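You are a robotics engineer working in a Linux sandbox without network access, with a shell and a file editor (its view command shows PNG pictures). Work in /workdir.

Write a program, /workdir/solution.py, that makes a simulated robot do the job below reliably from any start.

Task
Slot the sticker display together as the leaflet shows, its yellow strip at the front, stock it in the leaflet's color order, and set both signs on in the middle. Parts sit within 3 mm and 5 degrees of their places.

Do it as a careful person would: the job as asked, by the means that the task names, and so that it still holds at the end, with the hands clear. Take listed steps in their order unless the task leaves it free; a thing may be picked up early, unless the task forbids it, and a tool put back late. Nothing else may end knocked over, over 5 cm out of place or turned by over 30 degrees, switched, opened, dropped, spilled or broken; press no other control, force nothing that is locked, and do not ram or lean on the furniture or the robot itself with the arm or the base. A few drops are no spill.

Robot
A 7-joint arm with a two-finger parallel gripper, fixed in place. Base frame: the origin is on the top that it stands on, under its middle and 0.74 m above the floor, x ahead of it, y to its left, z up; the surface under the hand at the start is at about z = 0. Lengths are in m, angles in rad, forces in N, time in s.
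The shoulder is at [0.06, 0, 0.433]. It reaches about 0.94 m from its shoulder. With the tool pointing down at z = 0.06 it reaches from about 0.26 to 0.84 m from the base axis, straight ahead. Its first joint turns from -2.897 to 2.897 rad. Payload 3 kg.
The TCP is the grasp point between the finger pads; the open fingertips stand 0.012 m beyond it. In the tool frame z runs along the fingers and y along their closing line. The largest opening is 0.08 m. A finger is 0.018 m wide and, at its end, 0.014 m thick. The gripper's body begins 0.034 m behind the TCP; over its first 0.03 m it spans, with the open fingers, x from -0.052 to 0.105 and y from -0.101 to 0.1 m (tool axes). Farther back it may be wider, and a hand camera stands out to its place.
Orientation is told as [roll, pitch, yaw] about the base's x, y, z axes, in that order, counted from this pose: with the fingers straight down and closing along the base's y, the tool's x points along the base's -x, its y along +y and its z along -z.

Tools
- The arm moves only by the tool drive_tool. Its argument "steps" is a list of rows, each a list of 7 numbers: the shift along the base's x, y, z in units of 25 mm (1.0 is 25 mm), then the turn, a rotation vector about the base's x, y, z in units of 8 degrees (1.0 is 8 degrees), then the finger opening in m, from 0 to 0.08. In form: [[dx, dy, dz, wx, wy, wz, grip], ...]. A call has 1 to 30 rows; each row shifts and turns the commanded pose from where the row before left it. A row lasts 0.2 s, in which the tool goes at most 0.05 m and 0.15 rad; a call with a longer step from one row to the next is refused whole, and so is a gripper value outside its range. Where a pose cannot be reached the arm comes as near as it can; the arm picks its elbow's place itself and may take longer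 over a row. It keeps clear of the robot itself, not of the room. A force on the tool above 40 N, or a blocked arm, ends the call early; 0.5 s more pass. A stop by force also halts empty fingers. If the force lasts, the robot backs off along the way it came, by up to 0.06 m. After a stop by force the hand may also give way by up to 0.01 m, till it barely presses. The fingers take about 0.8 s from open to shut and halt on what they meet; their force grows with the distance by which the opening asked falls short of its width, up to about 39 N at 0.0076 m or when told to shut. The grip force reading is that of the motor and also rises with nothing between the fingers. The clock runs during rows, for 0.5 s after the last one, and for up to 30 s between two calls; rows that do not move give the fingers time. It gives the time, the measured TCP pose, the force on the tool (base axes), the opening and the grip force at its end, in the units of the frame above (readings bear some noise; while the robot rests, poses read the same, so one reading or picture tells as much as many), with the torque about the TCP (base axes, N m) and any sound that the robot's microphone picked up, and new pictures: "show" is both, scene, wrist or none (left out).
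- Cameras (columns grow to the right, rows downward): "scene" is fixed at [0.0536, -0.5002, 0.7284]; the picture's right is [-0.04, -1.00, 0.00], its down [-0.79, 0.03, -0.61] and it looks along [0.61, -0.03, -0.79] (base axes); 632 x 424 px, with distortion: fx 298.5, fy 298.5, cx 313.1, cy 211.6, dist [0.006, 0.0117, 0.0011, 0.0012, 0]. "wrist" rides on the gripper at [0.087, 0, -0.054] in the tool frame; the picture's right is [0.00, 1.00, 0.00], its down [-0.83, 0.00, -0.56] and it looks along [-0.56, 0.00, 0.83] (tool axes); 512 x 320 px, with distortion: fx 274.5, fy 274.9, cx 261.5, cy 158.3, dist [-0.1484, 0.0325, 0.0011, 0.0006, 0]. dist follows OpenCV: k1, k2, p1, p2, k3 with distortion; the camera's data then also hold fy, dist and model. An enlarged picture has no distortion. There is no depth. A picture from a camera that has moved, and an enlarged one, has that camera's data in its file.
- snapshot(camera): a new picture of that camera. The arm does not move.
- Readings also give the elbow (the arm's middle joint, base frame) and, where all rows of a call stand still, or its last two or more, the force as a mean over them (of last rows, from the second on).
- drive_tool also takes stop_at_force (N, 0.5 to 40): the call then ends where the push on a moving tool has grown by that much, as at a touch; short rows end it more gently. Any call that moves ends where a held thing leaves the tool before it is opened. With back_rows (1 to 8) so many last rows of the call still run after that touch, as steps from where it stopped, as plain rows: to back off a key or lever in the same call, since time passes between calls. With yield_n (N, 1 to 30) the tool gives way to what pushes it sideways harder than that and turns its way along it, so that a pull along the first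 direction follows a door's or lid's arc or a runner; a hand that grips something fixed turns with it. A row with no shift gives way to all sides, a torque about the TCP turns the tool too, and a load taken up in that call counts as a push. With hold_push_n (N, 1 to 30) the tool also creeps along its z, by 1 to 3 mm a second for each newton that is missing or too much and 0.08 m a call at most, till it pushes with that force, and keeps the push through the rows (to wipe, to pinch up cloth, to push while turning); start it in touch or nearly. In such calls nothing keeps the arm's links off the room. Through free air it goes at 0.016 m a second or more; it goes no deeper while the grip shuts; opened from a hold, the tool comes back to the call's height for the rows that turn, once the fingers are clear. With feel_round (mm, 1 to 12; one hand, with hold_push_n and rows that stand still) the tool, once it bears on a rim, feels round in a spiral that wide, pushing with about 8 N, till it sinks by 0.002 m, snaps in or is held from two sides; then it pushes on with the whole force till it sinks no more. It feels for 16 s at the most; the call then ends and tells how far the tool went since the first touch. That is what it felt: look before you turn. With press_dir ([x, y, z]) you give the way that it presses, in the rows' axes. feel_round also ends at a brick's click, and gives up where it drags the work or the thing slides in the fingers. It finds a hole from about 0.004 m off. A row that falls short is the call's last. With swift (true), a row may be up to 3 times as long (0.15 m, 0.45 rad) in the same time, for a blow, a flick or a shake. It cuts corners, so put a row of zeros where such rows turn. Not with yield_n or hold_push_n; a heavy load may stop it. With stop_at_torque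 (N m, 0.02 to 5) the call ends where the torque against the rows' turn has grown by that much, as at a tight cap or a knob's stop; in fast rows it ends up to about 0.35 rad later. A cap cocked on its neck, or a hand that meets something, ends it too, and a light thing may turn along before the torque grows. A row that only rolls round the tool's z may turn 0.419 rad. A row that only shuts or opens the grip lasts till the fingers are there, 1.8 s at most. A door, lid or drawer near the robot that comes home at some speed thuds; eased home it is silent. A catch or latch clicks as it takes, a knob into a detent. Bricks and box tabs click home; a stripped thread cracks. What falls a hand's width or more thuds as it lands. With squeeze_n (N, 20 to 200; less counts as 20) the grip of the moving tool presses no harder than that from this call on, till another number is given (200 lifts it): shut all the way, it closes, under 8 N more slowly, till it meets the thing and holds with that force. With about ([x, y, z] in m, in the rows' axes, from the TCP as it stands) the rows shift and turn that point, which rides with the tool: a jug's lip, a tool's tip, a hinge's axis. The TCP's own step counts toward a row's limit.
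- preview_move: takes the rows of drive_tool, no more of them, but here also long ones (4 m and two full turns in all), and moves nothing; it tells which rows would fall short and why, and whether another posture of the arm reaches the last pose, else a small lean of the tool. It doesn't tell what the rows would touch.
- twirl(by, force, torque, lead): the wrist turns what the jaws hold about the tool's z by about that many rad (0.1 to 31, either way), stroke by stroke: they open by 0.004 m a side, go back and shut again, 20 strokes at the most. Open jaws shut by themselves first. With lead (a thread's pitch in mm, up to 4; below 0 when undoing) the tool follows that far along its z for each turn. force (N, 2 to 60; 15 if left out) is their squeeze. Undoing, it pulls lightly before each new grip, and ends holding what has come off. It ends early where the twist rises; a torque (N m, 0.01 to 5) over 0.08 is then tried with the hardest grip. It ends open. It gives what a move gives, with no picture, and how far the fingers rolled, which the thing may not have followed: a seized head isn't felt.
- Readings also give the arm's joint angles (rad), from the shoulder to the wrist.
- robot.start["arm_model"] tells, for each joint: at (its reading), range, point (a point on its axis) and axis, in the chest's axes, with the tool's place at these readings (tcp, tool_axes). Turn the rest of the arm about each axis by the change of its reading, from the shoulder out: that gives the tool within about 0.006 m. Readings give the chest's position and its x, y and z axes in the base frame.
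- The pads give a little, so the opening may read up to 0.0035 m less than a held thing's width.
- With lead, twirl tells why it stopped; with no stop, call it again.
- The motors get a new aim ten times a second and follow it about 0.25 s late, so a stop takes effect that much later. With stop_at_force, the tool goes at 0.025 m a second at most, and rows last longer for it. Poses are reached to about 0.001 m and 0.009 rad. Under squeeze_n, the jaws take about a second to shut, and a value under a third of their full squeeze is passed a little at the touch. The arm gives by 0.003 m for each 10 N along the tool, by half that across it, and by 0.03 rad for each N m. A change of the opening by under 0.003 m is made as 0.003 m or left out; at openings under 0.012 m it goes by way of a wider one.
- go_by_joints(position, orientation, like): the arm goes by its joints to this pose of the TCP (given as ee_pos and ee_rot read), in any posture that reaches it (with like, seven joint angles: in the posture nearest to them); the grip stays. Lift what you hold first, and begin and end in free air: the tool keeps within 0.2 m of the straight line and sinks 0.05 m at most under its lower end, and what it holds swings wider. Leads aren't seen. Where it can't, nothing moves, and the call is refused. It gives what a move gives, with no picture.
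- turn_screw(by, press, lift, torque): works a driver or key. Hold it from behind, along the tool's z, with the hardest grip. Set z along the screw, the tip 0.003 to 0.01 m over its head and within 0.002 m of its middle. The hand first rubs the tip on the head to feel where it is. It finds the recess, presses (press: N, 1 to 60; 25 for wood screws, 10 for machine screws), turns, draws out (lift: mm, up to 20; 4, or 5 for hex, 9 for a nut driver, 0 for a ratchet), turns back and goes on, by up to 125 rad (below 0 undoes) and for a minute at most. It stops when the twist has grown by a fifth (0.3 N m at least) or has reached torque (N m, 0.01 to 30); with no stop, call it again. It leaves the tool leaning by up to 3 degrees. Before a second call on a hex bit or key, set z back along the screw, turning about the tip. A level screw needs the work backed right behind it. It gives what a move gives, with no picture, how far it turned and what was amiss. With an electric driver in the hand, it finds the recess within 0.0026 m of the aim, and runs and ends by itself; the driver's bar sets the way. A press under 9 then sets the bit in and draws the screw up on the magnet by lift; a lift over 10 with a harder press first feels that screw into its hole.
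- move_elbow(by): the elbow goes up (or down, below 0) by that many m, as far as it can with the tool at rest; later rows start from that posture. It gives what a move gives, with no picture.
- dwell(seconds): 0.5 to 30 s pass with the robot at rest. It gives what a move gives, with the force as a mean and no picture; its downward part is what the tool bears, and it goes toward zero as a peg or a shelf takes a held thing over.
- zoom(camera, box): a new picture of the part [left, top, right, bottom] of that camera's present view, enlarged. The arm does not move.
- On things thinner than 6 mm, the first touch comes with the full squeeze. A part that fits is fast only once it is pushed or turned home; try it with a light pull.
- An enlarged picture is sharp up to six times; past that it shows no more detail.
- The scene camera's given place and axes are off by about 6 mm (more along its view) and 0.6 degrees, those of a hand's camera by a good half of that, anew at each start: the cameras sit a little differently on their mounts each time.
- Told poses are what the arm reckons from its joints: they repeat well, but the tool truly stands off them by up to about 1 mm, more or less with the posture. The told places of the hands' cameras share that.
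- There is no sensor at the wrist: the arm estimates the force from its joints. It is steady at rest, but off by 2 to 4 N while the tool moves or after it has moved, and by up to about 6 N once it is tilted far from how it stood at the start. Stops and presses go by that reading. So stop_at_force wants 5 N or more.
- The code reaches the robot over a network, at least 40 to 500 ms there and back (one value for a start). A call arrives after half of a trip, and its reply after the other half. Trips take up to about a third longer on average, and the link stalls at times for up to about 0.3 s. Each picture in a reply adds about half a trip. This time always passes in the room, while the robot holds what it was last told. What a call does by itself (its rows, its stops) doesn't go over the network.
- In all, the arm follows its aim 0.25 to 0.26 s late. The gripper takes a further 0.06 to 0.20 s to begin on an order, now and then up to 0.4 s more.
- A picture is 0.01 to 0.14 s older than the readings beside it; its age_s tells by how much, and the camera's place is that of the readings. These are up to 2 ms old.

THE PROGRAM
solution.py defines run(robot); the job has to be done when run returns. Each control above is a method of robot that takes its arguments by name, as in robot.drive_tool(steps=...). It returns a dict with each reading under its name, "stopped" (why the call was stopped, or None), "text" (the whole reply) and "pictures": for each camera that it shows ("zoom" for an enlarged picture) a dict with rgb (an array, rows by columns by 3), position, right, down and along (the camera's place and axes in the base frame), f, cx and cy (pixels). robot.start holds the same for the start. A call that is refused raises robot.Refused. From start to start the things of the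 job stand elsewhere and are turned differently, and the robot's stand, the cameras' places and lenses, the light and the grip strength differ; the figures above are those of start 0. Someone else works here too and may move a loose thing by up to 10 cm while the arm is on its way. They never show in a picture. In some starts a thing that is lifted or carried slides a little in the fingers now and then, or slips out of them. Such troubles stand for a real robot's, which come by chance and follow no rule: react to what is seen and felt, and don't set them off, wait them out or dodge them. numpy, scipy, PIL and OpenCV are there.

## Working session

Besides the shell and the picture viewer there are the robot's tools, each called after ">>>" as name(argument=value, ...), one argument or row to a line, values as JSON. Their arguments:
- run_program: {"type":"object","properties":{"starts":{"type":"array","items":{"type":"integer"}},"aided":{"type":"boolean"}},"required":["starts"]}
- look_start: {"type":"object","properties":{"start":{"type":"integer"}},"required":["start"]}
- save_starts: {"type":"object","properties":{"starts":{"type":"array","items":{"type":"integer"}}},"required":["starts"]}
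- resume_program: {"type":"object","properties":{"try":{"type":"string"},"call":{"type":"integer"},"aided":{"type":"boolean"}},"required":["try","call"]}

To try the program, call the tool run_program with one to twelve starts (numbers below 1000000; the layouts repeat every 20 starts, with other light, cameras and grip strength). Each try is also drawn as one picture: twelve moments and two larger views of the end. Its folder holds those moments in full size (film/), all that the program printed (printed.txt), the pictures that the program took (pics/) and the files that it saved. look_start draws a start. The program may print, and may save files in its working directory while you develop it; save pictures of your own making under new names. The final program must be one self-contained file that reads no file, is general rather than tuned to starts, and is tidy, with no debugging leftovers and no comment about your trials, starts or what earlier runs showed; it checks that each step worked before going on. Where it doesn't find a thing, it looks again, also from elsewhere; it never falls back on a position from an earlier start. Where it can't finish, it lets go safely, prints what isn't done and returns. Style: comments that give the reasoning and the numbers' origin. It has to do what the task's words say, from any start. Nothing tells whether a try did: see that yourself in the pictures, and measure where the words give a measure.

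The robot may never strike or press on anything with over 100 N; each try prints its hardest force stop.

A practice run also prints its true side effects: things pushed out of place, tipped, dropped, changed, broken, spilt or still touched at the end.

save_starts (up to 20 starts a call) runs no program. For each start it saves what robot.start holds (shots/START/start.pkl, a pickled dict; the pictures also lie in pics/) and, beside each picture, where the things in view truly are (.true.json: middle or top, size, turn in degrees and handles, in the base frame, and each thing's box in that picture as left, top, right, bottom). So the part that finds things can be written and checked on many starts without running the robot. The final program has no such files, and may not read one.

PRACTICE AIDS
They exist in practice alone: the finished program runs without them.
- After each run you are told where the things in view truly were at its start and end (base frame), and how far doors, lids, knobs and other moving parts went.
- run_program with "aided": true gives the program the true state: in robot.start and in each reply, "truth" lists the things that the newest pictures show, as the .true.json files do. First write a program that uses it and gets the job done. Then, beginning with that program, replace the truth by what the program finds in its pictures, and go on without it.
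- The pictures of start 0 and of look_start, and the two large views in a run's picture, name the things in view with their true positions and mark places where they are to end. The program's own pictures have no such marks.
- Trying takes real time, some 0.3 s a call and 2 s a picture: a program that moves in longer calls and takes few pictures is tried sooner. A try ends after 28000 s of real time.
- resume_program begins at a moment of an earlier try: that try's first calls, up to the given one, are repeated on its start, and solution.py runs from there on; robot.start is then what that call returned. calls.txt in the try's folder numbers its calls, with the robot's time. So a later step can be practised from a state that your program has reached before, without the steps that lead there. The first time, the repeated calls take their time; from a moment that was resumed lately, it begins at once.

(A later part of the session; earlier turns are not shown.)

```bash
cd /workdir && cat src/45_parts.py src/55_plans.py
```

```text
# ----------------------------------------------------------------------------
# The parts: where each goes, how it may be gripped, and the way in
# ----------------------------------------------------------------------------

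class Grasp(collections.namedtuple("Grasp", "tool width cost roll face interim", defaults=[0.0, None, False])):
    """The tool's pose in the part's frame, once the fingers are shut.

    roll (rad, about the tool's x): the hand comes down leaning to one side, and the pads tip the part
    over by that much as they close. face: of a plate that is held by its edges, the normal toward the hand.
    interim: it is so far off the middle that the part would swivel between the pads as it is pushed home.
    """

    def leaving(self, pose):
        """The shift that takes the open fingertips off the edges of a plate at this pose."""
        return np.eye(4) if self.face is None else frame(0.015 * pose[:3, :3] @ self.face)

    def over(self, pose, back=0.0):
        """The tool about to grip the part at this pose, or so far back: as straight up as the gripped faces allow."""
        across = (pose @ self.tool)[:3, 1]
        return shift(*back * unit(EZ - across[2] * across)) @ pose @ self.tool @ turn(EX, self.roll)

    @property
    def feel(self):
        """On a plate's edges every millimetre counts, so the fingertips feel for the floor from this far up."""
        return 0.0 if self.face is None else 0.003

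    @property
    def gap(self):
        """Wide enough to clear the part. Under 12 mm the fingers would swing wider on their way."""
        return max(self.width + 0.006, 0.0122)

    @property
    def entry_gap(self):
        return self.gap + 2.5 * TIP * abs(np.tan(self.roll))


class Way(collections.namedtuple("Way", "points rims nudges")):
    """How a part comes down to a place, in mm from there and in the display's axes.

    points: x, y, z and maybe a tilt about x (degrees). They keep it off what is beside it for as long as can be.
    rims: the heights at which it may land on something. nudges: the shifts to try then, each both ways.
    """

    def frames(self, touched=()):
        """The ends of the rows, from 2 mm over the last touch.

        The arm stops 0.25 s late and gives by 1 mm for 2.6 N. So near a rim, at the bottom and where it has
        touched before, it goes 1.3 mm a row: that keeps a touch near 10 N.
        """
        points = np.array([(*point, 0)[:4] for point in self.points[::-1]], float)
        heights = [*points[:, 2], *(rim + 1.8 - 1.3 * k for rim in (*self.rims, 0, *touched) for k in range(6))]
        z = np.unique(np.minimum(heights, min(touched, default=np.inf) + 1.8))[::-1]
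        x, y, _, tilt = (np.interp(z, points[:, 2], column) for column in points.T)
        return twist(np.c_[x * MM, y * MM, z * MM, np.outer(tilt * DEG, EX)])


STRAIGHT_DOWN = Way([(0, 0, 8)], (5, -5), ())     # onto the mat, from 7 mm too early to 10 mm too late
INTO_HOLDER = Way([(0, 0, 15)], [10], np.outer((1.2, 2.4, 3.6, 4.8), EY))     # it has 1.8 mm to spare


def grasps_at(spot, closing, width, angles=(0,), ahead=0, cost=0.0, inward=-EZ):
    """Grasps from above (or along inward), swung by these angles (degrees) about the closing line, with
    the camera on either side. The TCP lies at the spot (mm), or so far from it toward the camera."""
    grasps = []
    for angle, y in itertools.product(angles, (closing, -closing)):
        z = apply(turn(closing, angle * DEG), inward)
        x = np.cross(y, z)
        grasps.append(Grasp(frame((spot + ahead * x) * MM, np.transpose([x, y, z])), width * MM, cost))
    return grasps


def box_grasps():
    """Across each pair of faces and from all round, so that a box that lies can be fetched and stood up.
    With the TCP 4.5 mm under its top, the fingertips just clear the rail behind a pocket. Over its broad
    face the TCP stays 1.5 mm outside, or leaning fingertips would reach the table."""
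    grasps, half = [], np.array([23, 8.5, 32])
    for closing, outward, inset in itertools.product(np.eye(3), itertools.product((-1, 0, 1), repeat=3), (4.5, 1)):
        outward = np.array(outward)
        spot = 32 * EZ + outward * (half - [inset, -1.5, inset])
        if outward.any() and not outward @ closing and (inset > 1 or not outward[1]) and (outward[1] or not closing[2]):
            # Whatever leaves less of the pads on the box costs.
            cost = 0.5 * (inset == 1) + 0.1 * (abs(outward).sum() > 1) + 0.8 * abs(outward[1]) + 0.3 * closing[2]
            grasps += grasps_at(spot, closing, 2 * half @ closing, range(-45, 46, 15), cost=cost, inward=-unit(outward))
    return grasps


def dip(angle):
    """How far (mm) the fingertips' lowest corner is under the TCP, with the hand swung by so many degrees."""
    return 12 * np.cos(angle * DEG) + 9 * abs(np.sin(angle * DEG))


def clear_of(shape, grasps):
    """Those grasps that keep the hand's body off the part."""
    return [grasp for grasp in grasps
            if distances_to_blocks(apply(inverse(grasp.tool), shape.skin), hand_blocks(grasp.width)[8:]).min() > 0.003]


def rolled(grasps, angles=(7, 13, 20)):
    """These grasps for a hand that has no room unless it leans aside."""
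    return [grasp._replace(roll=sign * angle * DEG, cost=grasp.cost + 1 + angle / 10)
            for sign, angle, grasp in itertools.product((-1, 1), angles, grasps) if not grasp.roll]


def along_top(shape, height, width, offsets, angles=(0,), ahead=0):
    """Grasps across a part's top edge, the fingertips as deep as with the upright TCP at this height."""
    return clear_of(shape, [grasp for x, angle in itertools.product(offsets, angles) for grasp in grasps_at(
        x * EX + (height - 12 + dip(angle)) * EZ, EY, width, [angle], ahead, abs(x) / 50)])


def by_corners(shape, offset, width, bottom=0):
    """Grasps at 45 degrees on a plate's four corners. Each serves in two stances, a quarter turn apart."""
    top = shape.size[2] / MM
    grasps = [grasp._replace(interim=True) for end in (-1, 1)
              for grasp in along_top(shape, top - 2, width, [end * offset], [end * 45])]
    flip = shift(z=(top + bottom) * MM) @ turn(EY, np.pi)
    return grasps + clear_of(shape, [grasp._replace(tool=flip @ grasp.tool) for grasp in grasps])


def by_edges(shape, spots, closing, width, angles=(0, -25, 25, -45, 45), tipped=0.0):
    """Grasps at these x and z, for a part that has fallen on its face (its top tipped down by so many degrees more).

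    The fingertips go 15 mm deep, or to 0.8 mm off the floor. The angles count toward the part's top, or else toward
    its right end. Swung by 45 degrees one way as it picks and the other way as it puts, the hand stands the part up.
    """
    grasps, thickness = [], shape.size[1] / MM
    for face, (x, z), angle in itertools.product((EY, -EY), spots, angles):
        spot, up = x * EX + z * EZ, face * np.cos(tipped * DEG) - EZ * np.sin(tipped * DEG)
        cost = 0.5 + np.linalg.norm(spot - shape.middle / MM) / 100
        spot += up * ((shape.vertices / MM - spot) @ up).min() + up * (max(0.8, thickness - 15) + dip(angle))
        across, swing = unit(closing - (closing @ up) * up), angle * np.cross(closing, face).sum()
        grasps += [grasp._replace(face=up if thickness < 15 else None)
                   for grasp in grasps_at(spot, across, width, [swing], cost=cost, inward=-up)]
    return clear_of(shape, grasps)


def rough_grasps(part, floor, alley):
    """For a part that leans on something, or lies askew in an alley where the hand only fits lengthwise:
    level grasps across it, wherever it is narrow enough. It would swing from one far off its middle,
    and creep out of one where it tapers."""
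    points, grasps = apply(part.pose, part.shape.skin) / MM, []
    for along in [*part.level_axes, np.cross(EZ, alley)]:
        closing, stations = np.cross(EZ, along), points @ along
        for station in np.arange(stations.min() + 9, stations.max() - 8, 12):
            slab = points[abs(stations - station) < 9]      # as wide as a finger
            top = slab[:, 2].max()
            slab = slab[slab[:, 2] > top - 25]
            sides = slab[np.argsort(slab @ closing)[[0, -1]]]
            tips = min(sides[:, 2].min() - 4, top - 15)
            spot = station * along + (sides @ closing).mean() * closing + max(tips, floor / MM + 0.8) * EZ
            halves = np.array_split(slab[np.argsort(slab @ along)] @ closing, 2)
            cost = abs(station - stations.mean()) / 50 + abs(np.ptp(halves[0]) - np.ptp(halves[1])) / 9
            width, face = np.ptp(sides @ closing), part.pose[2, :3] if tips < floor / MM else None
            grasps += [Grasp(inverse(part.pose) @ grasp.tool, grasp.width, cost + abs(angle) / 90, face=face)
                       for angle in (0, -25, 25, -45, 45)
                       for grasp in grasps_at(spot + dip(angle) * EZ, closing, width, [angle])]
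    grasps = clear_of(part.shape, [grasp for grasp in grasps if grasp.gap < OPEN])
    return grasps + rolled(grasps)


def stance(shape, turned):
    """The shape so turned, with its middle above the origin and its underside at zero."""
    return shift(*-apply(turned, shape.middle)[:2], -apply(turned, shape.vertices)[:, 2].min()) @ turned


UPRIGHT = np.eye(4)
ON_FACE, ON_END = ([turn(axis, np.pi / 2), turn(-axis, np.pi / 2)] for axis in (EX, EY))


class Part(Thing):
    """A piece of the kit.

    place: where it ends, in the display's frame (mm). turns: the ways round that it may sit there (degrees).
    holder: what it first stands in. firm: whether it bears the gripper's full squeeze.
    """

    def __init__(self, name, shape, grasps, place=None, way=None, turns=(0, 180), holder=None, firm=False):
        super().__init__(name, shape)
        self.grasps, self.place, self.way, self.turns, self.firm = grasps, place, way, turns, firm
        self.holder = holder and Thing("holder", holder)
        self.falls = [ON_FACE[0], ON_END[0]]    # how else it may come to rest, but for what looks alike
        self.rests = [UPRIGHT, *ON_FACE]        # how it may be set down on its way
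        self.prop_lean = None   # if given, it may be stood on end in a holder, where it leans by so many degrees
        self.may_lie = False    # whether to reckon with those falls
        self.twin = None        # turns it into a pose that only its print, notches or holes tell from its own
        self.double = None      # a part of its shape that may pass for it
        self.telltales = None   # its shape with only the edges of those notches or holes
        self.bother = 3         # what it costs, in carries, to move it out of the way
        self.carrier = None     # the rail that a sign sits on
        self.in_doubt = False   # whether it needs a close look before it is gripped
        self.shut_in = False    # whether it must be moved before the frame is built
        self.placed = False
        self.last_seen = None   # where it was when it was lost from sight,
        self.missed_from = np.zeros(3)      # and where the camera was

    @property
    def upright(self):
        return self.pose[2, 2] > 0.99

    @property
    def level_axes(self):
        return unit(self.pose[:3, :3].T * [1, 1, 0])[abs(self.pose[2, :3]) < 0.7]

    @property
    def stances(self):
        return [stance(self.shape, turned) for turned in [UPRIGHT] + self.falls * self.may_lie]

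    @property
    def slides(self):
        """Slid along itself, a long part still has most of its edges and colours right.
        So for one that has fallen, these poses are tried as well."""
        return [self.pose @ shift(x * MM) for x in (-24, -16, -8, 8, 16, 24)
                if self.may_lie and self.shape.size[0] > 0.1]

    def has_twin(self, axis, angle, by_edges):
        self.twin = frame(self.shape.middle) @ turn(axis, angle * DEG) @ frame(-self.shape.middle)
        if by_edges:
            points, self.telltales = self.shape.edges[:, 0], copy.copy(self.shape)
            self.telltales.edges = self.shape.edges[KDTree(apply(self.twin, points)).query(points)[0] > 1.5 * MM]


NUDGES = (0.6 * EY, 0.6 * EX, 1.2 * EY, 1.2 * EX)


def step(name, tier):
    """One that has fallen on its face is stood on its end first, and from there laid on its holes."""
    height = RISE * (tier + 1)
    shape, offsets = step_shape(height), (0, -15, 15, -30, 30, -45, 45)
    grasps = along_top(shape, height - 3, 23.7, offsets, (-45, *range(-40, 41, 10), 45))
    # A step may stand between the robot's slab and the leaflet.
    grasps += rolled(along_top(shape, height - 3, 23.7, (0, -20, 20, -40, 40), range(-30, 31, 15)), (12, 20))
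    grasps += by_edges(shape, [(x, height / 2) for x in (0, -25, 25, -45, 45, -63, 63)], EZ, height)
    way = Way([(0, 3 * tier, RISE + 4), (0, 3 * tier, PEG_HEIGHT + 5), (0, 0, PEG_HEIGHT + 3)], [PEG_HEIGHT], NUDGES)
    part = Part(name, shape, grasps, (0, PEG_Y[tier], 0), way, firm=True)
    part.rests += ON_END
    if not tier:        # it is square in section
        part.has_twin(EX, 90, by_edges=True)
    return part


def side(name, hand):
    """It is gripped in its tall half, as low as the hand's body allows over the top. A push on its far end
    would swivel it between the pads, so it dips its back corner into the slot first (by 2.5 mm, at 3 degrees),
    and the slot then guides the rest."""
    shape, grasps = side_shape(), grasps_at(22 * EX + 76 * EZ, EY, 6)
    # If it has fallen on its face, it is taken between its bottom edge and the flat top of one of its lower two stairs,
    # and stood on its back edge. From there it is taken across its faces.
    grasps += by_edges(shape, [(-45, 15)], EZ, 30) + by_edges(shape, [(-20, 27)], EZ, 54)
    grasps += clear_of(shape, grasps_at(np.array([-6, 0, 46]), EY, 6, (-25, -45, -65), cost=1))
    way = Way([(3 * hand, -1.5, SLOT_DEPTH + 2 * RISE + 6, -3), (3 * hand, -1.5, 16, -3), (0, -1.5, 14, -3),
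               (0, -1.5, 8.5, -3), (0, 0.3, 6.5, -3), (0, 0.3, 3)], (SLOT_DEPTH + 2.5, 5),
              (0.6 * EX, 1.2 * EX, 1.2 * EY, 1.8 * EX))
    part = Part(name, shape, grasps, (hand * SIDE_X, 0, -SLOT_DEPTH), way, [90], holder_shape(70), True)
    part.falls = [*ON_FACE, ON_END[0]]
    part.rests = [UPRIGHT, *part.falls]
    return part


def rail(name, tier):
    """The fingertips stay over its holder (10 mm high). Off the middle, the camera sees its near end.
    One that has fallen on its face is stood on its end in a holder, and taken from there by its upper corner."""
    height, grip = (46, 42) if tier == 3 else (22, 24)
    shape = rail_shape(height)
    grasps = (along_top(shape, grip, 5, (0, -20, 20, -40, 40), range(-30, 31, 10), ahead=12)
              + by_corners(shape, 72, 5)
              + by_edges(shape, [(x, height / 2) for x in (0, -30, 30, -58, 58, -80, 80, -89, 89)], EZ, height))
    part = Part(name, shape, grasps, (0, RAIL_Y[tier], min(tier, 2) * RISE),
                Way([(0, 0, height + 4)], (height, height / 2), NUDGES), holder=holder_shape(118), firm=True)
    part.has_twin(EY, 180, by_edges=True)
    part.prop_lean = 10
    return part


def frame_parts():
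    """In the leaflet's order."""
    return [step("low step", 0), step("high step", 1), side("left side", -1), side("right side", 1),
            *map(rail, ("front rail", "middle rail", "rear rail", "back panel"), range(4))]


def sign(name, shape, grasps, place, way, tipped):
    """One that has fallen rests on its foot and its top edge, so it is turned by more than a right angle."""
    part = Part(name, shape, grasps, place, way)
    part.rests = [UPRIGHT, turn(EX, (90 + tipped) * DEG), turn(-EX, (90 + tipped) * DEG)]
    part.falls = part.rests[1:2]
    return part


def signs():
    # The small sign is set on by its ends: across its faces, the hand's body would meet the back panel.
    # A higher grip clears more things, but leaves less of the pads on the sign.
    shape, nudges = sign_shape("red", 10, 36, 31, (22.5, 10, 10)), np.outer((0.5, 1, 1.5, 2), EY)
    grips = (31, EX, 36, 0), (35, EX, 36, 0.4), (30, EY, 3, 0.3), (35, EY, 3, 0.9)
    grasps = [grasp for height, closing, width, cost in grips
              for grasp in grasps_at(height * EZ, closing, width, range(-40, 41, 20), cost=cost)]
    grasps += by_edges(shape, [(0, 22)], EX, 36, (0, 25, 47, 50), 8.2)
    small = sign("small sign", shape, grasps, (0, RAIL_Y[0], 22 - 10), Way([(0, 0, 13)], [10], nudges), 8.2)
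    # If the header has fallen, it is stood up as a rail is.
    shape = sign_shape("amber", 16, 130, 81, (53, 94, 30))
    grasps = (along_top(shape, 76, 3, (0, -20, 20), range(-30, 31, 10)) + by_corners(shape, 48, 3, 19)
              + by_edges(shape, [(x, 50) for x in (-30, 30, -52, 52)], EZ, 62, tipped=2.4)
              + by_edges(shape, [(0, 8)], EX, 30, (0, -25, 25, 35), 2.4))
    way = Way([(0, 2, 38), (0, 2, 21), (0, 0, 19)], [16], nudges)
    header = sign("header sign", shape, grasps, (0, RAIL_Y[3], 94 - 16), way, 2.4)
    header.prop_lean = 25
    return small, header


def boxes():
    grasps = box_grasps()
    stock = {colour: Part(colour + " box", box_shape(colour), grasps) for colour in BOX_COLOURS}
    for box in stock.values():
        box.has_twin(EY, 180, by_edges=False)
        box.may_lie, box.bother = True, 1.5
        box.rests += ON_END
    stock["brown"].double = stock["orange"]
    return stock


def assign(box, row, column):
    """Gives a box its place. Rows count from the front and columns from the left; a row is stocked from the right."""
    # A row has 5 mm to spare, and most of that is kept for the last box to go in. A sign's foot reaches
    # 1.6 mm into the middle of the front pocket and of the back one, so those rows stand off it.
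    box.place = ((column - 1) * BOX_PITCH + (0.2, 0.8, 0.4)[column],
                 (RAIL_Y[row] + RAIL_Y[row + 1]) / 2 + 0.6 * (1 - row), row * RISE)
    # It passes its neighbour's top at 64 mm, the side and the rail behind it at 46, the rail before it at 22.
    x, y = -2.5 * (column > 0), -1.5 + 0.6 * (row == 2)
    inward = EX if column == 0 else -EX
    box.way = Way([(-2.5, y, 68), (-2.5, y, 53), (x, y, 50), (x, y, 32), (x, 0, 28), (x, 0, 15), (0, 0, 10)],
                  (46, 22), (inward, EY, 2 * inward))
    return box


# ----------------------------------------------------------------------------
# Planning: a chain of carries takes a part from stop to stop, till it is in its place
# ----------------------------------------------------------------------------

PICK, PUT = 0, 1
LEAST_ROOM = (0.0015, 0.0005)   # for the hand as it picks a part, and as it puts one: then the part guides it
MOST_LEAN = 52 * DEG
CARRY_PRICE = 3.0               # on a scale where the hand's leaning by one radian costs 1

# A stop has a price for setting the part down there, and one for leaving it there. Its kind is "home" (the part's
# place in the display), "mat", "holder" (on end in one) or "dump" (on the mat, but tilted as it was found).
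# A part that is let go there moves by its settling, given in its own frame.
Stop = collections.namedtuple("Stop", "pose price end_price kind settling", defaults=["mat", np.eye(4)])
# The hands are the tool poses and openings that the carry needs room for; blockers are the loose things in that room.
Carry = collections.namedtuple("Carry", "part grasp opening room stop price hands blockers")


class Chains:
    """The prices of picking and of putting a part, at each stop and with each grasp. Stop 0 is where it is.
    They start out hopeful, and only those on the cheapest chain are checked, over and over, till that one stands."""

    def __init__(self, bench, part, grasps, stops, loose):
        self.bench, self.part, self.kinematics = bench, part, bench.arm.chain
        self.stops = [Stop(part.pose, np.inf, np.inf)] + stops
        self.grasps, self.obstacles = grasps, Obstacles(bench.things(part))
        self.tolls = CARRY_PRICE * np.array([t.bother if t in loose else np.inf for t in self.obstacles.things])
        poses, stop_prices, self.end_prices, kinds, settlings = map(np.array, zip(*self.stops))
        self.poses = np.array([poses @ settlings, poses])
        floors = np.minimum(lowest(poses, part.shape.bounds)[:, 0], bench.level)
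        self.prices = np.stack([self.hopeful_prices(grasp, floors) for grasp in self.grasps], -1)
        swivels = np.outer(kinds == "home", [grasp.interim for grasp in grasps])
        self.prices[PUT] += stop_prices[:, None] + 3 * CARRY_PRICE * swivels
        self.within_reach, self.checks, self.rooms = set(), {}, {}
        if part is bench.held:
            self.prices[PICK, 0], self.rooms[PICK, 0, 0] = 0, np.full(len(self.tolls), Obstacles.FAR)

    def hopeful_prices(self, grasp, floors):
        """Leaning costs. So do a wrist near its stop, a long turn of it, and the likes of what has gone wrong."""
        tools = self.poses @ np.array([grasp.tool @ turn(EX, grasp.roll), grasp.tool])[:, None]
        lean, wrist = lean_of(tools), self.kinematics.wrist_turn(tools)
        prices = lean + 0.02 * (wrist - self.kinematics.middle[6]) ** 2
        prices[PICK] += CARRY_PRICE + grasp.cost
        prices[PICK, 0] += 0.05 * abs(wrist[PICK, 0] - self.kinematics.wrist_turn(self.bench.arm.pose))
        prices[PUT] += 0.05 * abs(wrist[PUT] - wrist[PICK, 0])
        for mishap in self.bench.mishaps:       # alike means within 15 mm and 20 degrees
            prices += CARRY_PRICE * np.exp(-(((tools - mishap) / [0.5, 0.5, 0.5, 0.015]) ** 2).sum((-2, -1)))
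        return np.where((lean < MOST_LEAN) & (lowest(tools, hand_blocks(grasp.gap)).min(-1) > floors), prices, np.inf)

    def tool(self, kind, s, g):
        return self.grasps[g].over(self.poses[kind, s]) if kind == PICK else self.poses[kind, s] @ self.grasps[g].tool

    def hands(self, kind, s, g):
        """The tool poses and openings on the way to a stop and from it, the lowest first."""
        grasp, tool = self.grasps[g], self.tool(kind, s, g)
        if kind == PICK:
            near = grasp.over(self.poses[kind, s], 0.02)
            way = [shift(z=grasp.feel) @ tool, between(tool, near, 0.5), near]
            return [(T, grasp.entry_gap) for T in way + self.bench.column(near, 0.08)]
        # Shut, the pads may overhang the part and land on the one beside it.
        off = grasp.leaving(self.poses[kind, s]) @ tool
        return ([(T, grasp.gap) for T in [tool, off] + self.bench.column(off, 0.1)]
                + [(T, grasp.width - 0.002) for T in [tool] + self.bench.column(tool, 0.02)])

    def check_reach(self, kind, s):
        """The first 15 mm up must go without a change of lean: the part may still be in its holder."""
        hopefuls = np.nonzero(np.isfinite(self.prices[kind, s]))[0]
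        poses = [T for g in hopefuls for tool in [self.tool(kind, s, g)]
                 for T in (tool, shift(z=0.015) @ tool, self.kinematics.eased(shift(z=0.12) @ tool))]
        self.prices[kind, s, hopefuls[~self.kinematics.solve(poses)[1].reshape(-1, 3).all(1)]] = np.inf
        self.within_reach.add((kind, s))

    def check(self, kind, s, g):
        """Raises a price to the true one. It pauses at each rise, as the link may then be of no more interest."""
        if (kind, s) not in self.within_reach:
            self.check_reach(kind, s)
        hands, rooms = self.hands(kind, s, g), np.full(len(self.tolls), Obstacles.FAR)
        if np.isinf(self.prices[kind, s, g]) or self.bench.headroom(*hands[0]) < LEAST_ROOM[PUT]:
            self.prices[kind, s, g] = np.inf
            yield True
        for tool, gap in hands:
            clear = rooms >= LEAST_ROOM[kind]
            rooms = np.minimum(rooms, self.obstacles.from_hand(tool, gap))
            if toll := self.tolls[clear & (rooms < LEAST_ROOM[kind])].sum():
                self.prices[kind, s, g] += toll
                yield True
        # Tight room costs, and so does an arm that is folded to its limit.
        self.prices[kind, s, g] += (max(0, (1, 0.5)[kind] - rooms[rooms >= LEAST_ROOM[kind]].min() / 0.008)
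                                    + 5 * apart(hands[0][0], self.kinematics.eased(hands[0][0]))[1])
        self.rooms[kind, s, g] = rooms

    def cheapest(self):
        """The picks and puts of the cheapest chain of up to four carries, by the prices so far."""
        to_go = self.end_prices
        for _ in range(4):
            onward = self.prices[PUT] + to_go[:, None]
            totals = self.prices[PICK] + onward.min(0)
            to_go, before = np.minimum(to_go, totals.min(1)), to_go
            if (to_go == before).all():
                break
        chain, s = [], 0
        while to_go[s] < self.end_prices[s]:
            g = totals[s].argmin()
            chain += [(PICK, s, g), (PUT, s := onward[:, g].argmin(), g)]
        return chain

    def first_carry(self):
        """The first carry of the cheapest chain that stands the checks; or None."""
        for _ in range(4000):       # some twenty seconds' worth
            chain = self.cheapest()
            unchecked = [link for link in chain if link not in self.rooms]
            if not unchecked:
                return self.carry(*chain[:2]) if chain else None
            for link in unchecked:
                if next(self.checks.setdefault(link, self.check(*link)), False):
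                    break
        return None

    def carry(self, pick, put):
        grasp, tool = self.grasps[pick[2]], self.tool(*pick)
        # Room to spare goes into a wider opening, unless that takes a finger down to the floor.
        room = self.rooms[pick].min()
        spare = min(room - 0.002, self.bench.headroom(tool, grasp.entry_gap) / (abs(tool[2, 1]) + 0.01))
        blocked = (self.rooms[pick] < LEAST_ROOM[PICK]) | (self.rooms[put] < LEAST_ROOM[PUT])
        return Carry(self.part, grasp, min(OPEN, grasp.entry_gap + np.clip(spare, 0, 0.012)), room, self.stops[put[1]],
                     self.prices[pick] + self.prices[put], self.hands(*pick) + self.hands(*put),
                     list(itertools.compress(self.obstacles.things, blocked)))
```

```bash
cd /workdir && cat src/50_bench.py
```

```text
# ----------------------------------------------------------------------------
# The bench: what is known to be where, and moving and looking without touching it
# ----------------------------------------------------------------------------

WHOLE = (0, 0, 512, 320)          # the hand camera's whole picture,
PAST_FINGERS = (64, 0, 448, 240)  # and the part that the fingers leave free
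CLOSE_UP = (128, 40, 384, 200)
# A find's merit is its colours' agreement plus the share of its edges found, so 2 at best.
SURE, GOOD, LIKELY, POOR = 1.3, 1.1, 0.9, 0.65
# The median colours of the mat, the base and the leaflet, in the palette's terms.
USUAL = {"mat": (63, 80, 103), "wood": (170, 134, 90), "white": (147, 147, 140)}


def within(centre, radius, floor):
    """That floor, cut down to a disc."""
    return lambda points: np.where(np.linalg.norm((points - centre)[..., :2], axis=-1) < radius, floor(points), np.nan)


def among(spots, height):
    """A floor of this height, as far as these spots reach."""
    sides = ConvexHull(spots[:, :2]).equations
    return lambda points: np.where((points[..., :2] @ sides[:, :2].T + sides[:, 2] < 0).all(-1), height, np.nan)


class BareMat:
    """A map of where the mat has been seen bare. The signs' stands are known by this alone."""
    CELL = 0.005

    def __init__(self, mat):
        self.mat = mat
        self.corner = mat.shape.corners[0, :2] + self.CELL / 2
        self.votes = np.zeros(np.round(mat.shape.size[:2] / self.CELL).astype(int))

    def points(self, cells):
        return apply(self.mat.pose, np.c_[self.corner + self.CELL * cells, np.zeros(len(cells))])

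    def cells(self, points):
        cells = np.round((apply(inverse(self.mat.pose), points)[..., :2] - self.corner) / self.CELL).astype(int)
        return tuple(np.moveaxis(np.clip(cells, 0, np.array(self.votes.shape) - 1), -1, 0))

    def add(self, view, things):
        cells = np.argwhere(np.isfinite(self.votes))
        pixels = view.project(self.points(cells))
        shown = view.shows(pixels, 2)
        x, y = pixels[shown].astype(int).T
        hidden = np.any([np.isfinite(view.shadow(thing)[y // 2, x // 2]) for thing in things + [view.hand]], axis=0)
        self.votes[tuple(cells[shown].T)] += (2 * view.likeness("mat")[y, x] - 1) * ~hidden

    def free_poses(self, shape, resting, things, appeal):
        """For every 30 degrees, the four best poses of the shape, so turned, on bare mat. Each comes with its
        merit: its room (m) plus the appeal of its spot."""
        free = self.votes > 0
        free[[0, -1]] = free[:, [0, -1]] = False
        for thing in things:
            free[self.cells(apply(thing.pose, thing.shape.skin))] = False
        distance = distance_transform_edt(free) * self.CELL
        spots = self.points(2 * np.argwhere(free[::2, ::2]))
        body = np.r_[shape.corners, shape.corners[0] + shape.size * scatter(30, 3)]
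        poses = []
        for yaw in range(0, 360, 30):
            turned = turn(EZ, yaw * DEG) @ stance(shape, resting)
            room = distance[self.cells(spots[:, None] + apply(turned, body))].min(1)
            merit = np.where(room > 0.009, np.minimum(room, 0.04) + appeal(spots), -np.inf)
            for _ in range(4):
                if np.isfinite(merit.max(initial=-np.inf)):
                    spot = spots[merit.argmax()]
                    poses.append((frame(spot) @ turned, merit.max()))
                    merit[np.linalg.norm(spots - spot, axis=1) < 0.08] = -np.inf
        return poses


class Obstacles:
    """The skins of some things, as one cloud of points."""
    FAR = 0.02

    def __init__(self, things):
        skins = [apply(thing.pose, thing.shape.skin) for thing in things]
        self.things, self.points = things, np.concatenate(skins)
        self.owners = np.repeat(np.arange(len(things)), [len(skin) for skin in skins])

    def distances(self, pose, blocks):
        """How far each thing is from these blocks, given in this frame. FAR stands for more."""
        points = apply(inverse(pose), self.points)
        near = ((points > blocks[:, 0].min(0) - self.FAR) & (points < blocks[:, 1].max(0) + self.FAR)).all(1)
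        distances = np.full(len(self.things), self.FAR)
        np.minimum.at(distances, self.owners[near], distances_to_blocks(points[near], blocks))
        return distances

    def from_hand(self, tool, gap):
        """How far each thing is from the hand and the wrist. The arm itself keeps its wrist off the first thing,
        which is its pedestal."""
        distances = self.distances(tool, hand_blocks(gap))
        gaps = distances_to_wrist(self.points, tool)
        near = (gaps < self.FAR) & (self.owners > 0)
        np.minimum.at(distances, self.owners[near], gaps[near])
        return distances


class Bench:
    def __init__(self, robot):
        self.robot, self.arm = robot, Arm(robot)
        self.camera = Camera()
        self.mount = inverse(self.arm.pose) @ View(robot.start["pictures"]["wrist"], self.camera).told
        self.sightings = []       # pairs of the tool's and the camera's told poses
        self.base, self.leaflet = Thing("base", base_shape()), Thing("leaflet", leaflet_shape())
        self.mat, self.table = Thing("mat", mat_shape()), Thing("table", table_shape())
        self.pedestal = Thing("pedestal", pedestal_shape(), np.eye(4))
        self.parts, self.holders = [], []
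        self.level = MAT_HEIGHT * MM      # the mat's top
        self.bare = BareMat(self.mat)
        self.held, self.held_by, self.held_gap, self.taken_from = None, None, 0.0, None
        self.grasp = None         # the tool's pose in the held part's frame
        self.mishaps = []         # tool poses at which a step went wrong
        self.unseen = 0.305       # how high a thing may be that stands unseen: at first, a leaning A3 sheet

    def things(self, *but):
        return [t for t in [self.pedestal, self.base, self.leaflet] + self.holders + self.parts
                if t.pose is not None and t not in but]

    def backdrop(self, *but):
        return self.things(*but) + [self.table] * (self.table.pose is not None)

    @property
    def ceiling(self):
        """The hand travels above all that is loose."""
        return max([self.unseen] + [part.top + 0.02 for part in self.parts
                                    if not (part.pose is None or part.placed or part is self.held)])

    @property
    def facing(self):
        """The heading of the display's x, in degrees; a look from its front goes 90 more."""
        return heading(self.base.pose[:3, 0]) / DEG

    def on_mat(self, points, margin=0.0):
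        return (abs(apply(inverse(self.mat.pose), points)[..., :2]) < self.mat.shape.size[:2] / 2 + margin).all(-1)

    # ---- clearances

    def headroom(self, tool, gap):
        """How far the hand is above the mat or the table. All but the fingers are known less well, by 4 mm."""
        corners = apply(tool, [corners_of(*block) for block in hand_blocks(gap)])
        floor = 0.0 if self.mat.pose is None else self.level - MAT_HEIGHT * MM * ~self.on_mat(corners, 0.01)
        return ((corners[..., 2] - floor).min(1) - 0.004 * (np.arange(len(corners)) >= 8)).min()

    def is_free(self, tool, obstacles):
        """Whether the hand and its load have 15 mm all round at this pose."""
        rooms = obstacles.from_hand(tool, max(self.arm.gap, self.arm.grip))
        if self.held:
            rooms = np.r_[rooms, obstacles.distances(tool @ inverse(self.grasp), self.held.shape.bounds)]
        return rooms.min() > 0.015

    def underside(self, tool):
        """The height of the lowest point of the hand or its load."""
        heights = lowest(tool, hand_blocks(OPEN))
        if self.held:
            heights = np.r_[heights, lowest(tool @ inverse(self.grasp), self.held.shape.bounds)]
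        return heights.min()

    def aloft(self, tool, extra=0.0):
        """This pose, raised if need be till the hand and its load are above the ceiling."""
        for _ in range(2):
            tool = self.arm.chain.eased(shift(z=max(0, self.ceiling + extra - self.underside(tool))) @ tool)
        return tool

    def column(self, tool, height):
        """Poses on the way straight up. Any lean sets in so slowly that the ends of a load stay off the floor."""
        return [self.arm.chain.eased(shift(z=z) @ tool, (z - 0.01) / 0.1)
                for z in np.linspace(0, height, 2 + int(height / 0.02))[1:]]

    # ---- moving

    def lowered(self, poses, obstacles, first, last):
        """A way across that has been let down as far as there is room, so that a load that slips has no far fall.
        It rises and falls only once, and keeps above the first and the last height at its ends."""
        heights = []
        for tool in poses:
            drop, most = 0.0, self.underside(tool) - self.level - 0.028     # the signs' stands are 20 mm high
            while drop < most and self.is_free(shift(z=-min(drop + 0.012, most)) @ tool, obstacles):
                drop = min(drop + 0.012, most)
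            heights.append(tool[2, 3] - drop)
        heights = maximum_filter1d([first, *heights, last], 3)[1:-1]
        heights = np.minimum(np.maximum.accumulate(heights), np.maximum.accumulate(heights[::-1])[::-1])
        return [self.arm.chain.eased(shift(z=z - tool[2, 3]) @ tool) for z, tool in zip(heights, poses)]

    def route(self, goal):
        """A path through free air: up, across and down. None if there is none."""
        arm, obstacles = self.arm, Obstacles(self.things(self.held))
        for extra, detour in itertools.product((0, 0.04, 0.09, 0.2), (False, True)):
            up, over = self.aloft(arm.pose, extra), self.aloft(goal, extra)
            across = arm.chain.swing(up, over, 0.02)
            if detour:      # by way of an easy pose: upright, at middle reach
                middle = across[len(across) // 2]
                via = tool_pose(0.55 * unit(middle[:3, 3] * [1, 1, 0]) + middle[2, 3] * EZ, yaw=yaw_of(middle))
                across = arm.chain.swing(up, via, 0.02) + arm.chain.swing(via, over, 0.02)
            across = [self.aloft(T) for T in across]
            if not all(self.is_free(T, obstacles) for T in across if min(apart(T, up)[0], apart(T, over)[0]) > 0.03):
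                continue
            ways = [[up] + across]
            if self.held and all(part.pose is not None for part in self.parts):
                ways.insert(0, self.lowered(ways[0], obstacles, arm.pose[2, 3], goal[2, 3]))
            for way in ways:
                if arm.chain.solve(way + [goal], 0.03)[1].all():
                    rise = self.column(arm.pose, (way[0] - arm.pose)[2, 3])
                    fall = self.column(goal, (way[-1] - goal)[2, 3])
                    return rise + way[1:] + fall[::-1] + [goal]
        return None

    def move(self, path, **options):
        """Follows a path that should be free."""
        stopped = self.arm.follow(path, **options)
        self.check_hold()
        distance, angle = apart(self.arm.pose, path[-1])
        if distance > 0.004 or angle > 0.04:
            raise Trouble(f"the arm fell {distance / MM:.0f} mm and {angle / DEG:.0f} degrees short ({stopped})")

    def travel(self, goal):
        path = self.route(goal)
        if path is None:
            raise Trouble("there is no free way to where the hand should go")
        self.move(path, pace=0.03 if self.held else 0.045)

    def unwind(self):
        """Row by row, the arm's first and third joints can wind up against each other till one meets its stop.
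        High over the middle of its reach there is room to undo that."""
        if abs(self.arm.reading["joint angles"][2]) > 0.9 and not self.held:
            self.arm.follow(self.route(tool_pose((0.55, 0, 0.45))) or [self.arm.pose])
            if self.arm.pose[2, 3] > 0.44:
                self.arm.unwind()

    def check_hold(self):
        if self.held:
            self.held.pose = self.arm.pose @ inverse(self.grasp)
            if self.arm.gap < 0.5 * self.held_gap:
                self.lose(self.held)
                raise Trouble("it slipped out of the fingers")

    def lose(self, part):
        part.last_seen, part.pose, part.placed = part.middle * [1, 1, 0] + 0.03 * EZ, None, False
        part.may_lie = True
        if part is self.held:
            self.held = None

    # ---- looking

    def snap(self, box=WHOLE):
        picture = self.robot.zoom(camera="wrist", box=list(box))["pictures"]["zoom"]
        view = View(picture, self.camera, Thing("hand", fingers_shape(round(self.arm.gap / MM * 2) / 2)))
        self.sightings.append((self.arm.told, view.told))
        # The hand settles by up to 0.5 mm after a move's last reading; the camera's place is newer.
        view.hand.pose = self.arm.pose = view.told @ inverse(self.mount)
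        self.check_hold()
        return view

    def look_at(self, point, azimuth, elevation, distance, box=PAST_FINGERS):
        """A view of a point, from as near the given direction (degrees) as the arm can manage; or None."""
        # The box's middle lies this far off the optical axis (row 158, 275 px a radian).
        dip = ((box[1] + box[3]) / 2 - 158) / 275
        options = sorted(itertools.product(range(-150, 181, 30), (elevation, 56, 75, 88), (0, 0.08)),
                         key=lambda o: abs(o[0]) + 2 * abs(o[1] - elevation) + 300 * o[2])
        tools = []
        for swerve, steep, farther in options:
            eye = frame(point) @ turn(EZ, (azimuth + swerve + 90) * DEG) @ turn(EX, (90 + steep) * DEG)
            tools.append(eye @ shift(z=-distance - farther) @ turn(EX, dip) @ inverse(self.mount))
        self.unwind()
        obstacles = Obstacles(self.things(self.held))
        for tool, reached in zip(tools, self.arm.chain.solve(tools, 0.15)[1]):
            fit_for_it = reached and np.allclose(tool, self.aloft(tool))
            if fit_for_it and all(self.is_free(T, obstacles) for T in [tool] + self.column(tool, 0.2)):
                if path := self.route(tool):
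                    self.arm.follow(path)
                    return self.snap(box)
        return None

    def find_base(self):
        """Looks where the scene camera sees the mat, then all over the arm's reach."""
        scene = View(self.robot.zoom(camera="scene", box=[0, 0, 632, 424])["pictures"]["zoom"], Camera())
        blue = scene.on_level(np.argwhere(scene.bluest())[:, ::-1], 0.0)
        blue = blue[(abs(np.linalg.norm(blue, axis=1) - 0.6) < 0.35) & (blue[:, 0] > 0.15)]
        spots = [np.median(blue, axis=0)] if len(blue) > 200 else []
        spots += [apply(turn(EZ, angle * DEG), 0.55 * EX) for angle in (0, -30, 30, -60, 60)]
        for spot in spots:
            view = self.look_at(spot, heading(spot) / DEG, 75, 0.5, WHOLE)
            if view and view.bluest().mean() > 0.05:
                self.camera.gain = np.median(view.rgb[view.bluest()], axis=0) / USUAL["mat"]
                # The table and the floor are wooden, too, so the search keeps to the mat.
                floor = among(view.on_level(np.argwhere(view.bluest())[:, ::-1], 0.0), 0.008)
                merit, pose = search(self.base, [view], [], [stance(self.base.shape, UPRIGHT)], floor, 0.008)
                if merit > SURE:
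                    self.base.pose = levelled(pose, pose[2, 3])
                    return view
        raise Trouble("the base was not found")

    def balance(self, views):
        """The three large things serve as a colour chart, but for channels that the camera cuts off."""
        chart = (self.mat, self.base, self.leaflet)
        shown = np.array([np.median(np.concatenate([
            view.rgb[::2, ::2][np.isfinite(view.shadow(thing)) & (view.likeness(thing.shape.colour)[::2, ::2] > 0.5)]
            for view in views]), axis=0) for thing in chart])
        self.camera.gain = np.average(shown / [USUAL[thing.shape.colour] for thing in chart], 0, shown < 245)

    def calibrate(self, views):
        """The base stands still, so views of it from several sides tell how the camera sits on the hand."""
        # The camera's told place is the tool's, plus the mount, which turns with the hand,
        # plus up to 1 mm that doesn't. The last three equations keep that part small.
        tools, eyes = np.transpose(self.sightings, (1, 0, 2, 3))
        system = np.c_[np.concatenate(tools[:, :3, :3]), np.tile(np.eye(3), (len(tools), 1))]
        system, sums = np.r_[system, 0.3 * np.eye(6)[3:]], np.r_[(eyes - tools)[:, :3, 3].ravel(), 0, 0, 0]
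        mount, self.arm.offset = np.linalg.lstsq(system, sums, None)[0].reshape(2, 3)
        self.mount = frame(mount, Rotation.from_matrix((inverse(tools) @ eyes)[:, :3, :3]).mean().as_matrix())
        for view in views:
            view.hand.pose = view.told @ inverse(self.mount)
        loose = [0.004] * 3 + [0.007] * 3       # twice what the robot's maker gives
        others, spread = self.things(self.base), [0.01, 0.01, 0.01, 0, 0, 0.03]
        fit([self.base], views, others, self.base.pose, spread, (12, 9, 6, 4, 3), loose)
        share, _ = fit([self.base], views, others, self.base.pose, spread, (14, 9, 5, 3, 2, 2), loose, fingers=True)
        if share < 0.6:
            raise Trouble("the views of the base do not agree")
        self.level = self.base.pose[2, 3] - BASE_HEIGHT * MM

    def around(self, x, y, z=0.0):
        return apply(self.base.pose, (x, y, z))

    def sweep(self, turned=0):
        """Views that take in the mat and a margin round it: from the front, and toward both ends."""
        views = []
        for x, azimuth, elevation in ((-0.2, 60, 78), (-0.12, 90, 65), (0.16, 90, 72), (0.27, 0, 62), (0.3, 130, 80)):
            views.append(self.look_at(self.around(x, 0.03), self.facing + azimuth + turned, elevation, 0.44))
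        return [view for view in views if view]

    def survey(self):
        views = [self.find_base()] + self.sweep()
        self.calibrate(views)
        for azimuth in (90, 0, 180, 270):
            views += filter(None, [self.look_at(self.around(0, 0.1), self.facing + azimuth, 56, 0.5, WHOLE)])
            for thing, leaning, lean, slack in ((self.mat, 0, 0, 0.003), (self.leaflet, -30, 0.05, 0.007)):
                if thing.pose is None:
                    floor = within(self.base.middle, 0.6, lambda points: self.level - slack / 2)
                    resting = stance(thing.shape, turn(EX, leaning * DEG))
                    merit, pose = search(thing, views, self.things(), [resting], floor, slack, lean)
                    thing.pose = pose if merit > LIKELY else None
            if self.mat.pose is not None and self.leaflet.pose is not None:
                break
        else:
            raise Trouble("the mat or the leaflet was not found")
        self.balance(views)
        self.unseen = 0.135       # the tallest part stands 0.111 m high
        close = [self.look_at(self.base.middle, self.facing + azimuth, elevation, 0.28, WHOLE)
                 for azimuth, elevation in ((90, 50), (0, 80), (-90, 70))]
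        views += filter(None, close)
        self.calibrate(views)
        self.mat.pose = self.table.pose = levelled(self.mat.pose, self.level)
        return views

    def read_leaflet(self):
        """The colours in the leaflet's view from above: rows from the front, columns from the left."""
        # Eight spots in each of the nine boxes' tops, as the leaflet draws them.
        spots = itertools.product(np.diff(RAIL_Y) / 2 + RAIL_Y[:3], (-1, 0, 1), (-12, -4, 4, 12), (-2, 2))
        cells = PLAN_MIDDLE + PLAN_SCALE * np.array([(n * BOX_PITCH + dx, 0, y + dy) for y, n, dx, dy in spots])
        middle, azimuth = apply(self.leaflet.pose, PLAN_MIDDLE * MM), heading(self.leaflet.pose[:3, 1]) / DEG
        votes = np.zeros((9, 9))
        for swerve, elevation in ((0, 65), (-40, 75), (40, 56), (0, 85)):
            view = self.look_at(middle, azimuth + swerve, elevation, 0.33, (160, 60, 352, 180))
            if view:
                sheet = Thing("leaflet", self.leaflet.shape, self.leaflet.pose)
                fit([sheet], [view], self.things(self.leaflet), sheet.pose, [0.003] * 3 + [0.005] * 3, (8, 5, 3, 2))
                points = apply(sheet.pose, cells * MM)
                pixels = view.project(points)
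                seen = view.shows(pixels, 1)
                for thing in self.things(self.leaflet):
                    seen &= np.isinf(thing.hit(view.pose[:3, 3], view.rays(pixels)))
                x, y = np.round(pixels * seen[:, None]).astype(int).T
                votes += np.transpose([(view.likeness(c)[y, x] * seen).reshape(9, -1).mean(1) for c in BOX_COLOURS])
                cell, colour = linear_sum_assignment(-votes)
                # One cell may be hidden: it takes the colour that is left.
                if (votes[cell, colour] > 0.4).sum() >= 8:
                    return np.array(BOX_COLOURS)[colour].reshape(3, 3)
        raise Trouble("the leaflet's colour order could not be read")

    def floor(self, points):
        """The height of what a loose part rests on here: the table, the mat or the base. The leaflet's
        drawings are in the parts' colours, so what seems to be in it or behind it doesn't count."""
        x, y, _ = np.moveaxis(apply(inverse(self.leaflet.pose), points * [1, 1, 0]), -1, 0)
        on_base = (abs(apply(inverse(self.base.pose), points)[..., :2]) < self.base.shape.size[:2] / 2).all(-1)
        height = self.level + MM * (BASE_HEIGHT * on_base - MAT_HEIGHT * ~self.on_mat(points))
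        return np.where(self.on_mat(points, 0.2) & ((abs(x) > 0.21) | (y < 0)), height, np.nan)

    def tell_from_twin(self, part, views):
        """Turns a pose into its twin if the views say so. Returns whether they leave no doubt."""
        if part.twin is None or not part.may_lie:
            return True
        poses, others = np.array([part.pose, part.pose @ part.twin]), self.backdrop(part)
        if part.telltales:  # proof is a quarter of those edges
            trials = [Thing(part.name, part.telltales, pose) for pose in poses]
            rims = [np.concatenate([edge_offsets(view, trial, others, 3)[2] for view in views]) for trial in trials]
            proofs = np.array([((abs(rim) < 1.5).sum() + 3) / (len(rim) + 10) for rim in rims]) / 0.25
        else:               # proof is half a box's white ring
            proofs = sum(Evidence(view, part.shape, others).weigh(poses, 600)[0] for view in views) / (270 * MM ** 2)
        if np.ptp(proofs) > 1:
            part.pose = poses[proofs.argmax()]
        return np.ptp(proofs) > 1

    def haunt(self, part):
        """The floor on which a part is sought: all of it, or that round where it was last seen."""
        return self.floor if part.last_seen is None else within(part.last_seen, 0.25, self.floor)

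    def settle(self, part, pose, views):
        """Takes a find in one of the part's stances as its pose."""
        part.pose, part.last_seen = pose, None
        if not (part.carrier and part.upright):     # a stand may raise a sign; else the floor pins the depth
            part.pose = shift(z=self.floor(part.middle) - part.bottom) @ pose
            fit([part], views, self.backdrop(part), frame(part.middle), [0.004, 0.004, 0, 0, 0, 0.03], (5, 3, 2, 2))

    def seek(self, part, views, least=LIKELY, stances=None):
        """Searches these views for a loose part, and keeps its pose if the find has that much merit."""
        others = self.backdrop(part)
        merit, pose = search(part, views, others, stances or part.stances, self.haunt(part))
        if merit > least and part.double and part.double.pose is None:
            own, alien = (agreement(Thing(p.name, p.shape, pose), views, others)[0] for p in (part, part.double))
            if own < alien + 0.2:       # the true one fits its own colour better by twice that
                return False
        if merit > least:
            # From afar, the small sign covers too few pixels to be sure of, and what was lost may rest on something.
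            sure = merit > SURE and part.shape.size[0] > 0.04 and part.last_seen is None
            self.settle(part, pose, views)
            part.in_doubt = not (self.tell_from_twin(part, views) and part.upright and sure)
        return merit > least

    def stray_colour(self, part, views):
        """The spots at which these views show the part's colour though no known thing accounts for it."""
        spots = [np.zeros((0, 3))]
        for view in views:
            patch = (Evidence(view, part.shape, self.backdrop()).votes[0] > 0.5).astype(np.uint8)
            pixels = 2 * np.argwhere(cv2.erode(patch, np.ones((5, 5), np.uint8))[::2, ::2])[:, ::-1]
            spots.append(view.on_level(pixels, self.level + 0.02))
        spots = np.concatenate(spots)
        return spots[np.isfinite(self.haunt(part)(spots))]

    def study(self, part, spot):
        """Looks closely, from three sides, at a part that may lie anyhow near this spot, or lean on something.
        Returns whether it was made out."""
        looks = [self.look_at(spot, heading(spot) / DEG + swerve, 60, 0.28, CLOSE_UP) for swerve in (0, 120, -120)]
        return self.judge(part, spot, [view for view in looks if view])

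    def judge(self, part, spot, views):
        """Plain resting is the likeliest, so any other pose has to fit the views clearly better."""
        others, floor = self.backdrop(part), within(spot, 0.1, self.floor)

        def rated(pose):
            return (0, None) if pose is None else (merit_by_view(part, pose, views, others), pose)

        def polished(pose):
            part.pose = pose
            if pose is not None and views:
                refine(part, views, others, frame(part.shape.middle),
                       [0.002] * 3 + [0.02] * 3, [0.005] * 3 + [0.1] * 3, part.slides)
            return part.pose

        resting, pose = rated(search(part, views, others, part.stances, floor)[1])
        finds = [(GOOD, None), rated(polished(part.pose))]
        if max(resting, finds[-1][0]) < 1.65:
            propped = search(part, views, others, part.stances, lambda at: floor(at) + 0.03, 0.035, tumbled=True)
            finds.append(rated(polished(propped[1])))
        merit, part.pose = max(finds, key=lambda find: find[0])
        if resting > max(merit - 0.1, GOOD):
            self.settle(part, pose, views)
        if part.pose is not None:
            self.tell_from_twin(part, views)
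        part.in_doubt, part.last_seen = False, part.last_seen if part.pose is None else None
        return part.pose is not None

    def find_parts(self, views):
        """Sure finds come first, and large parts before small ones, lest one take the place of a look-alike."""
        parts = sorted(self.parts, key=lambda part: -len(part.shape.specks) * part.shape.speck_area)
        for turned in (0, 60):
            views = views if not turned else self.sweep(turned)
            for sure, part in itertools.product((True, False), parts):
                if part.pose is None:
                    self.seek(part, views, *((SURE, part.stances[:1]) if sure else ()))
            for view in views:
                self.bare.add(view, self.things())
            if all(part.pose is not None for part in parts):
                break
        for part in parts:
            if part.holder and part.pose is not None:
                part.holder.pose = levelled(part.pose, self.level)
                self.holders.append(part.holder)
```

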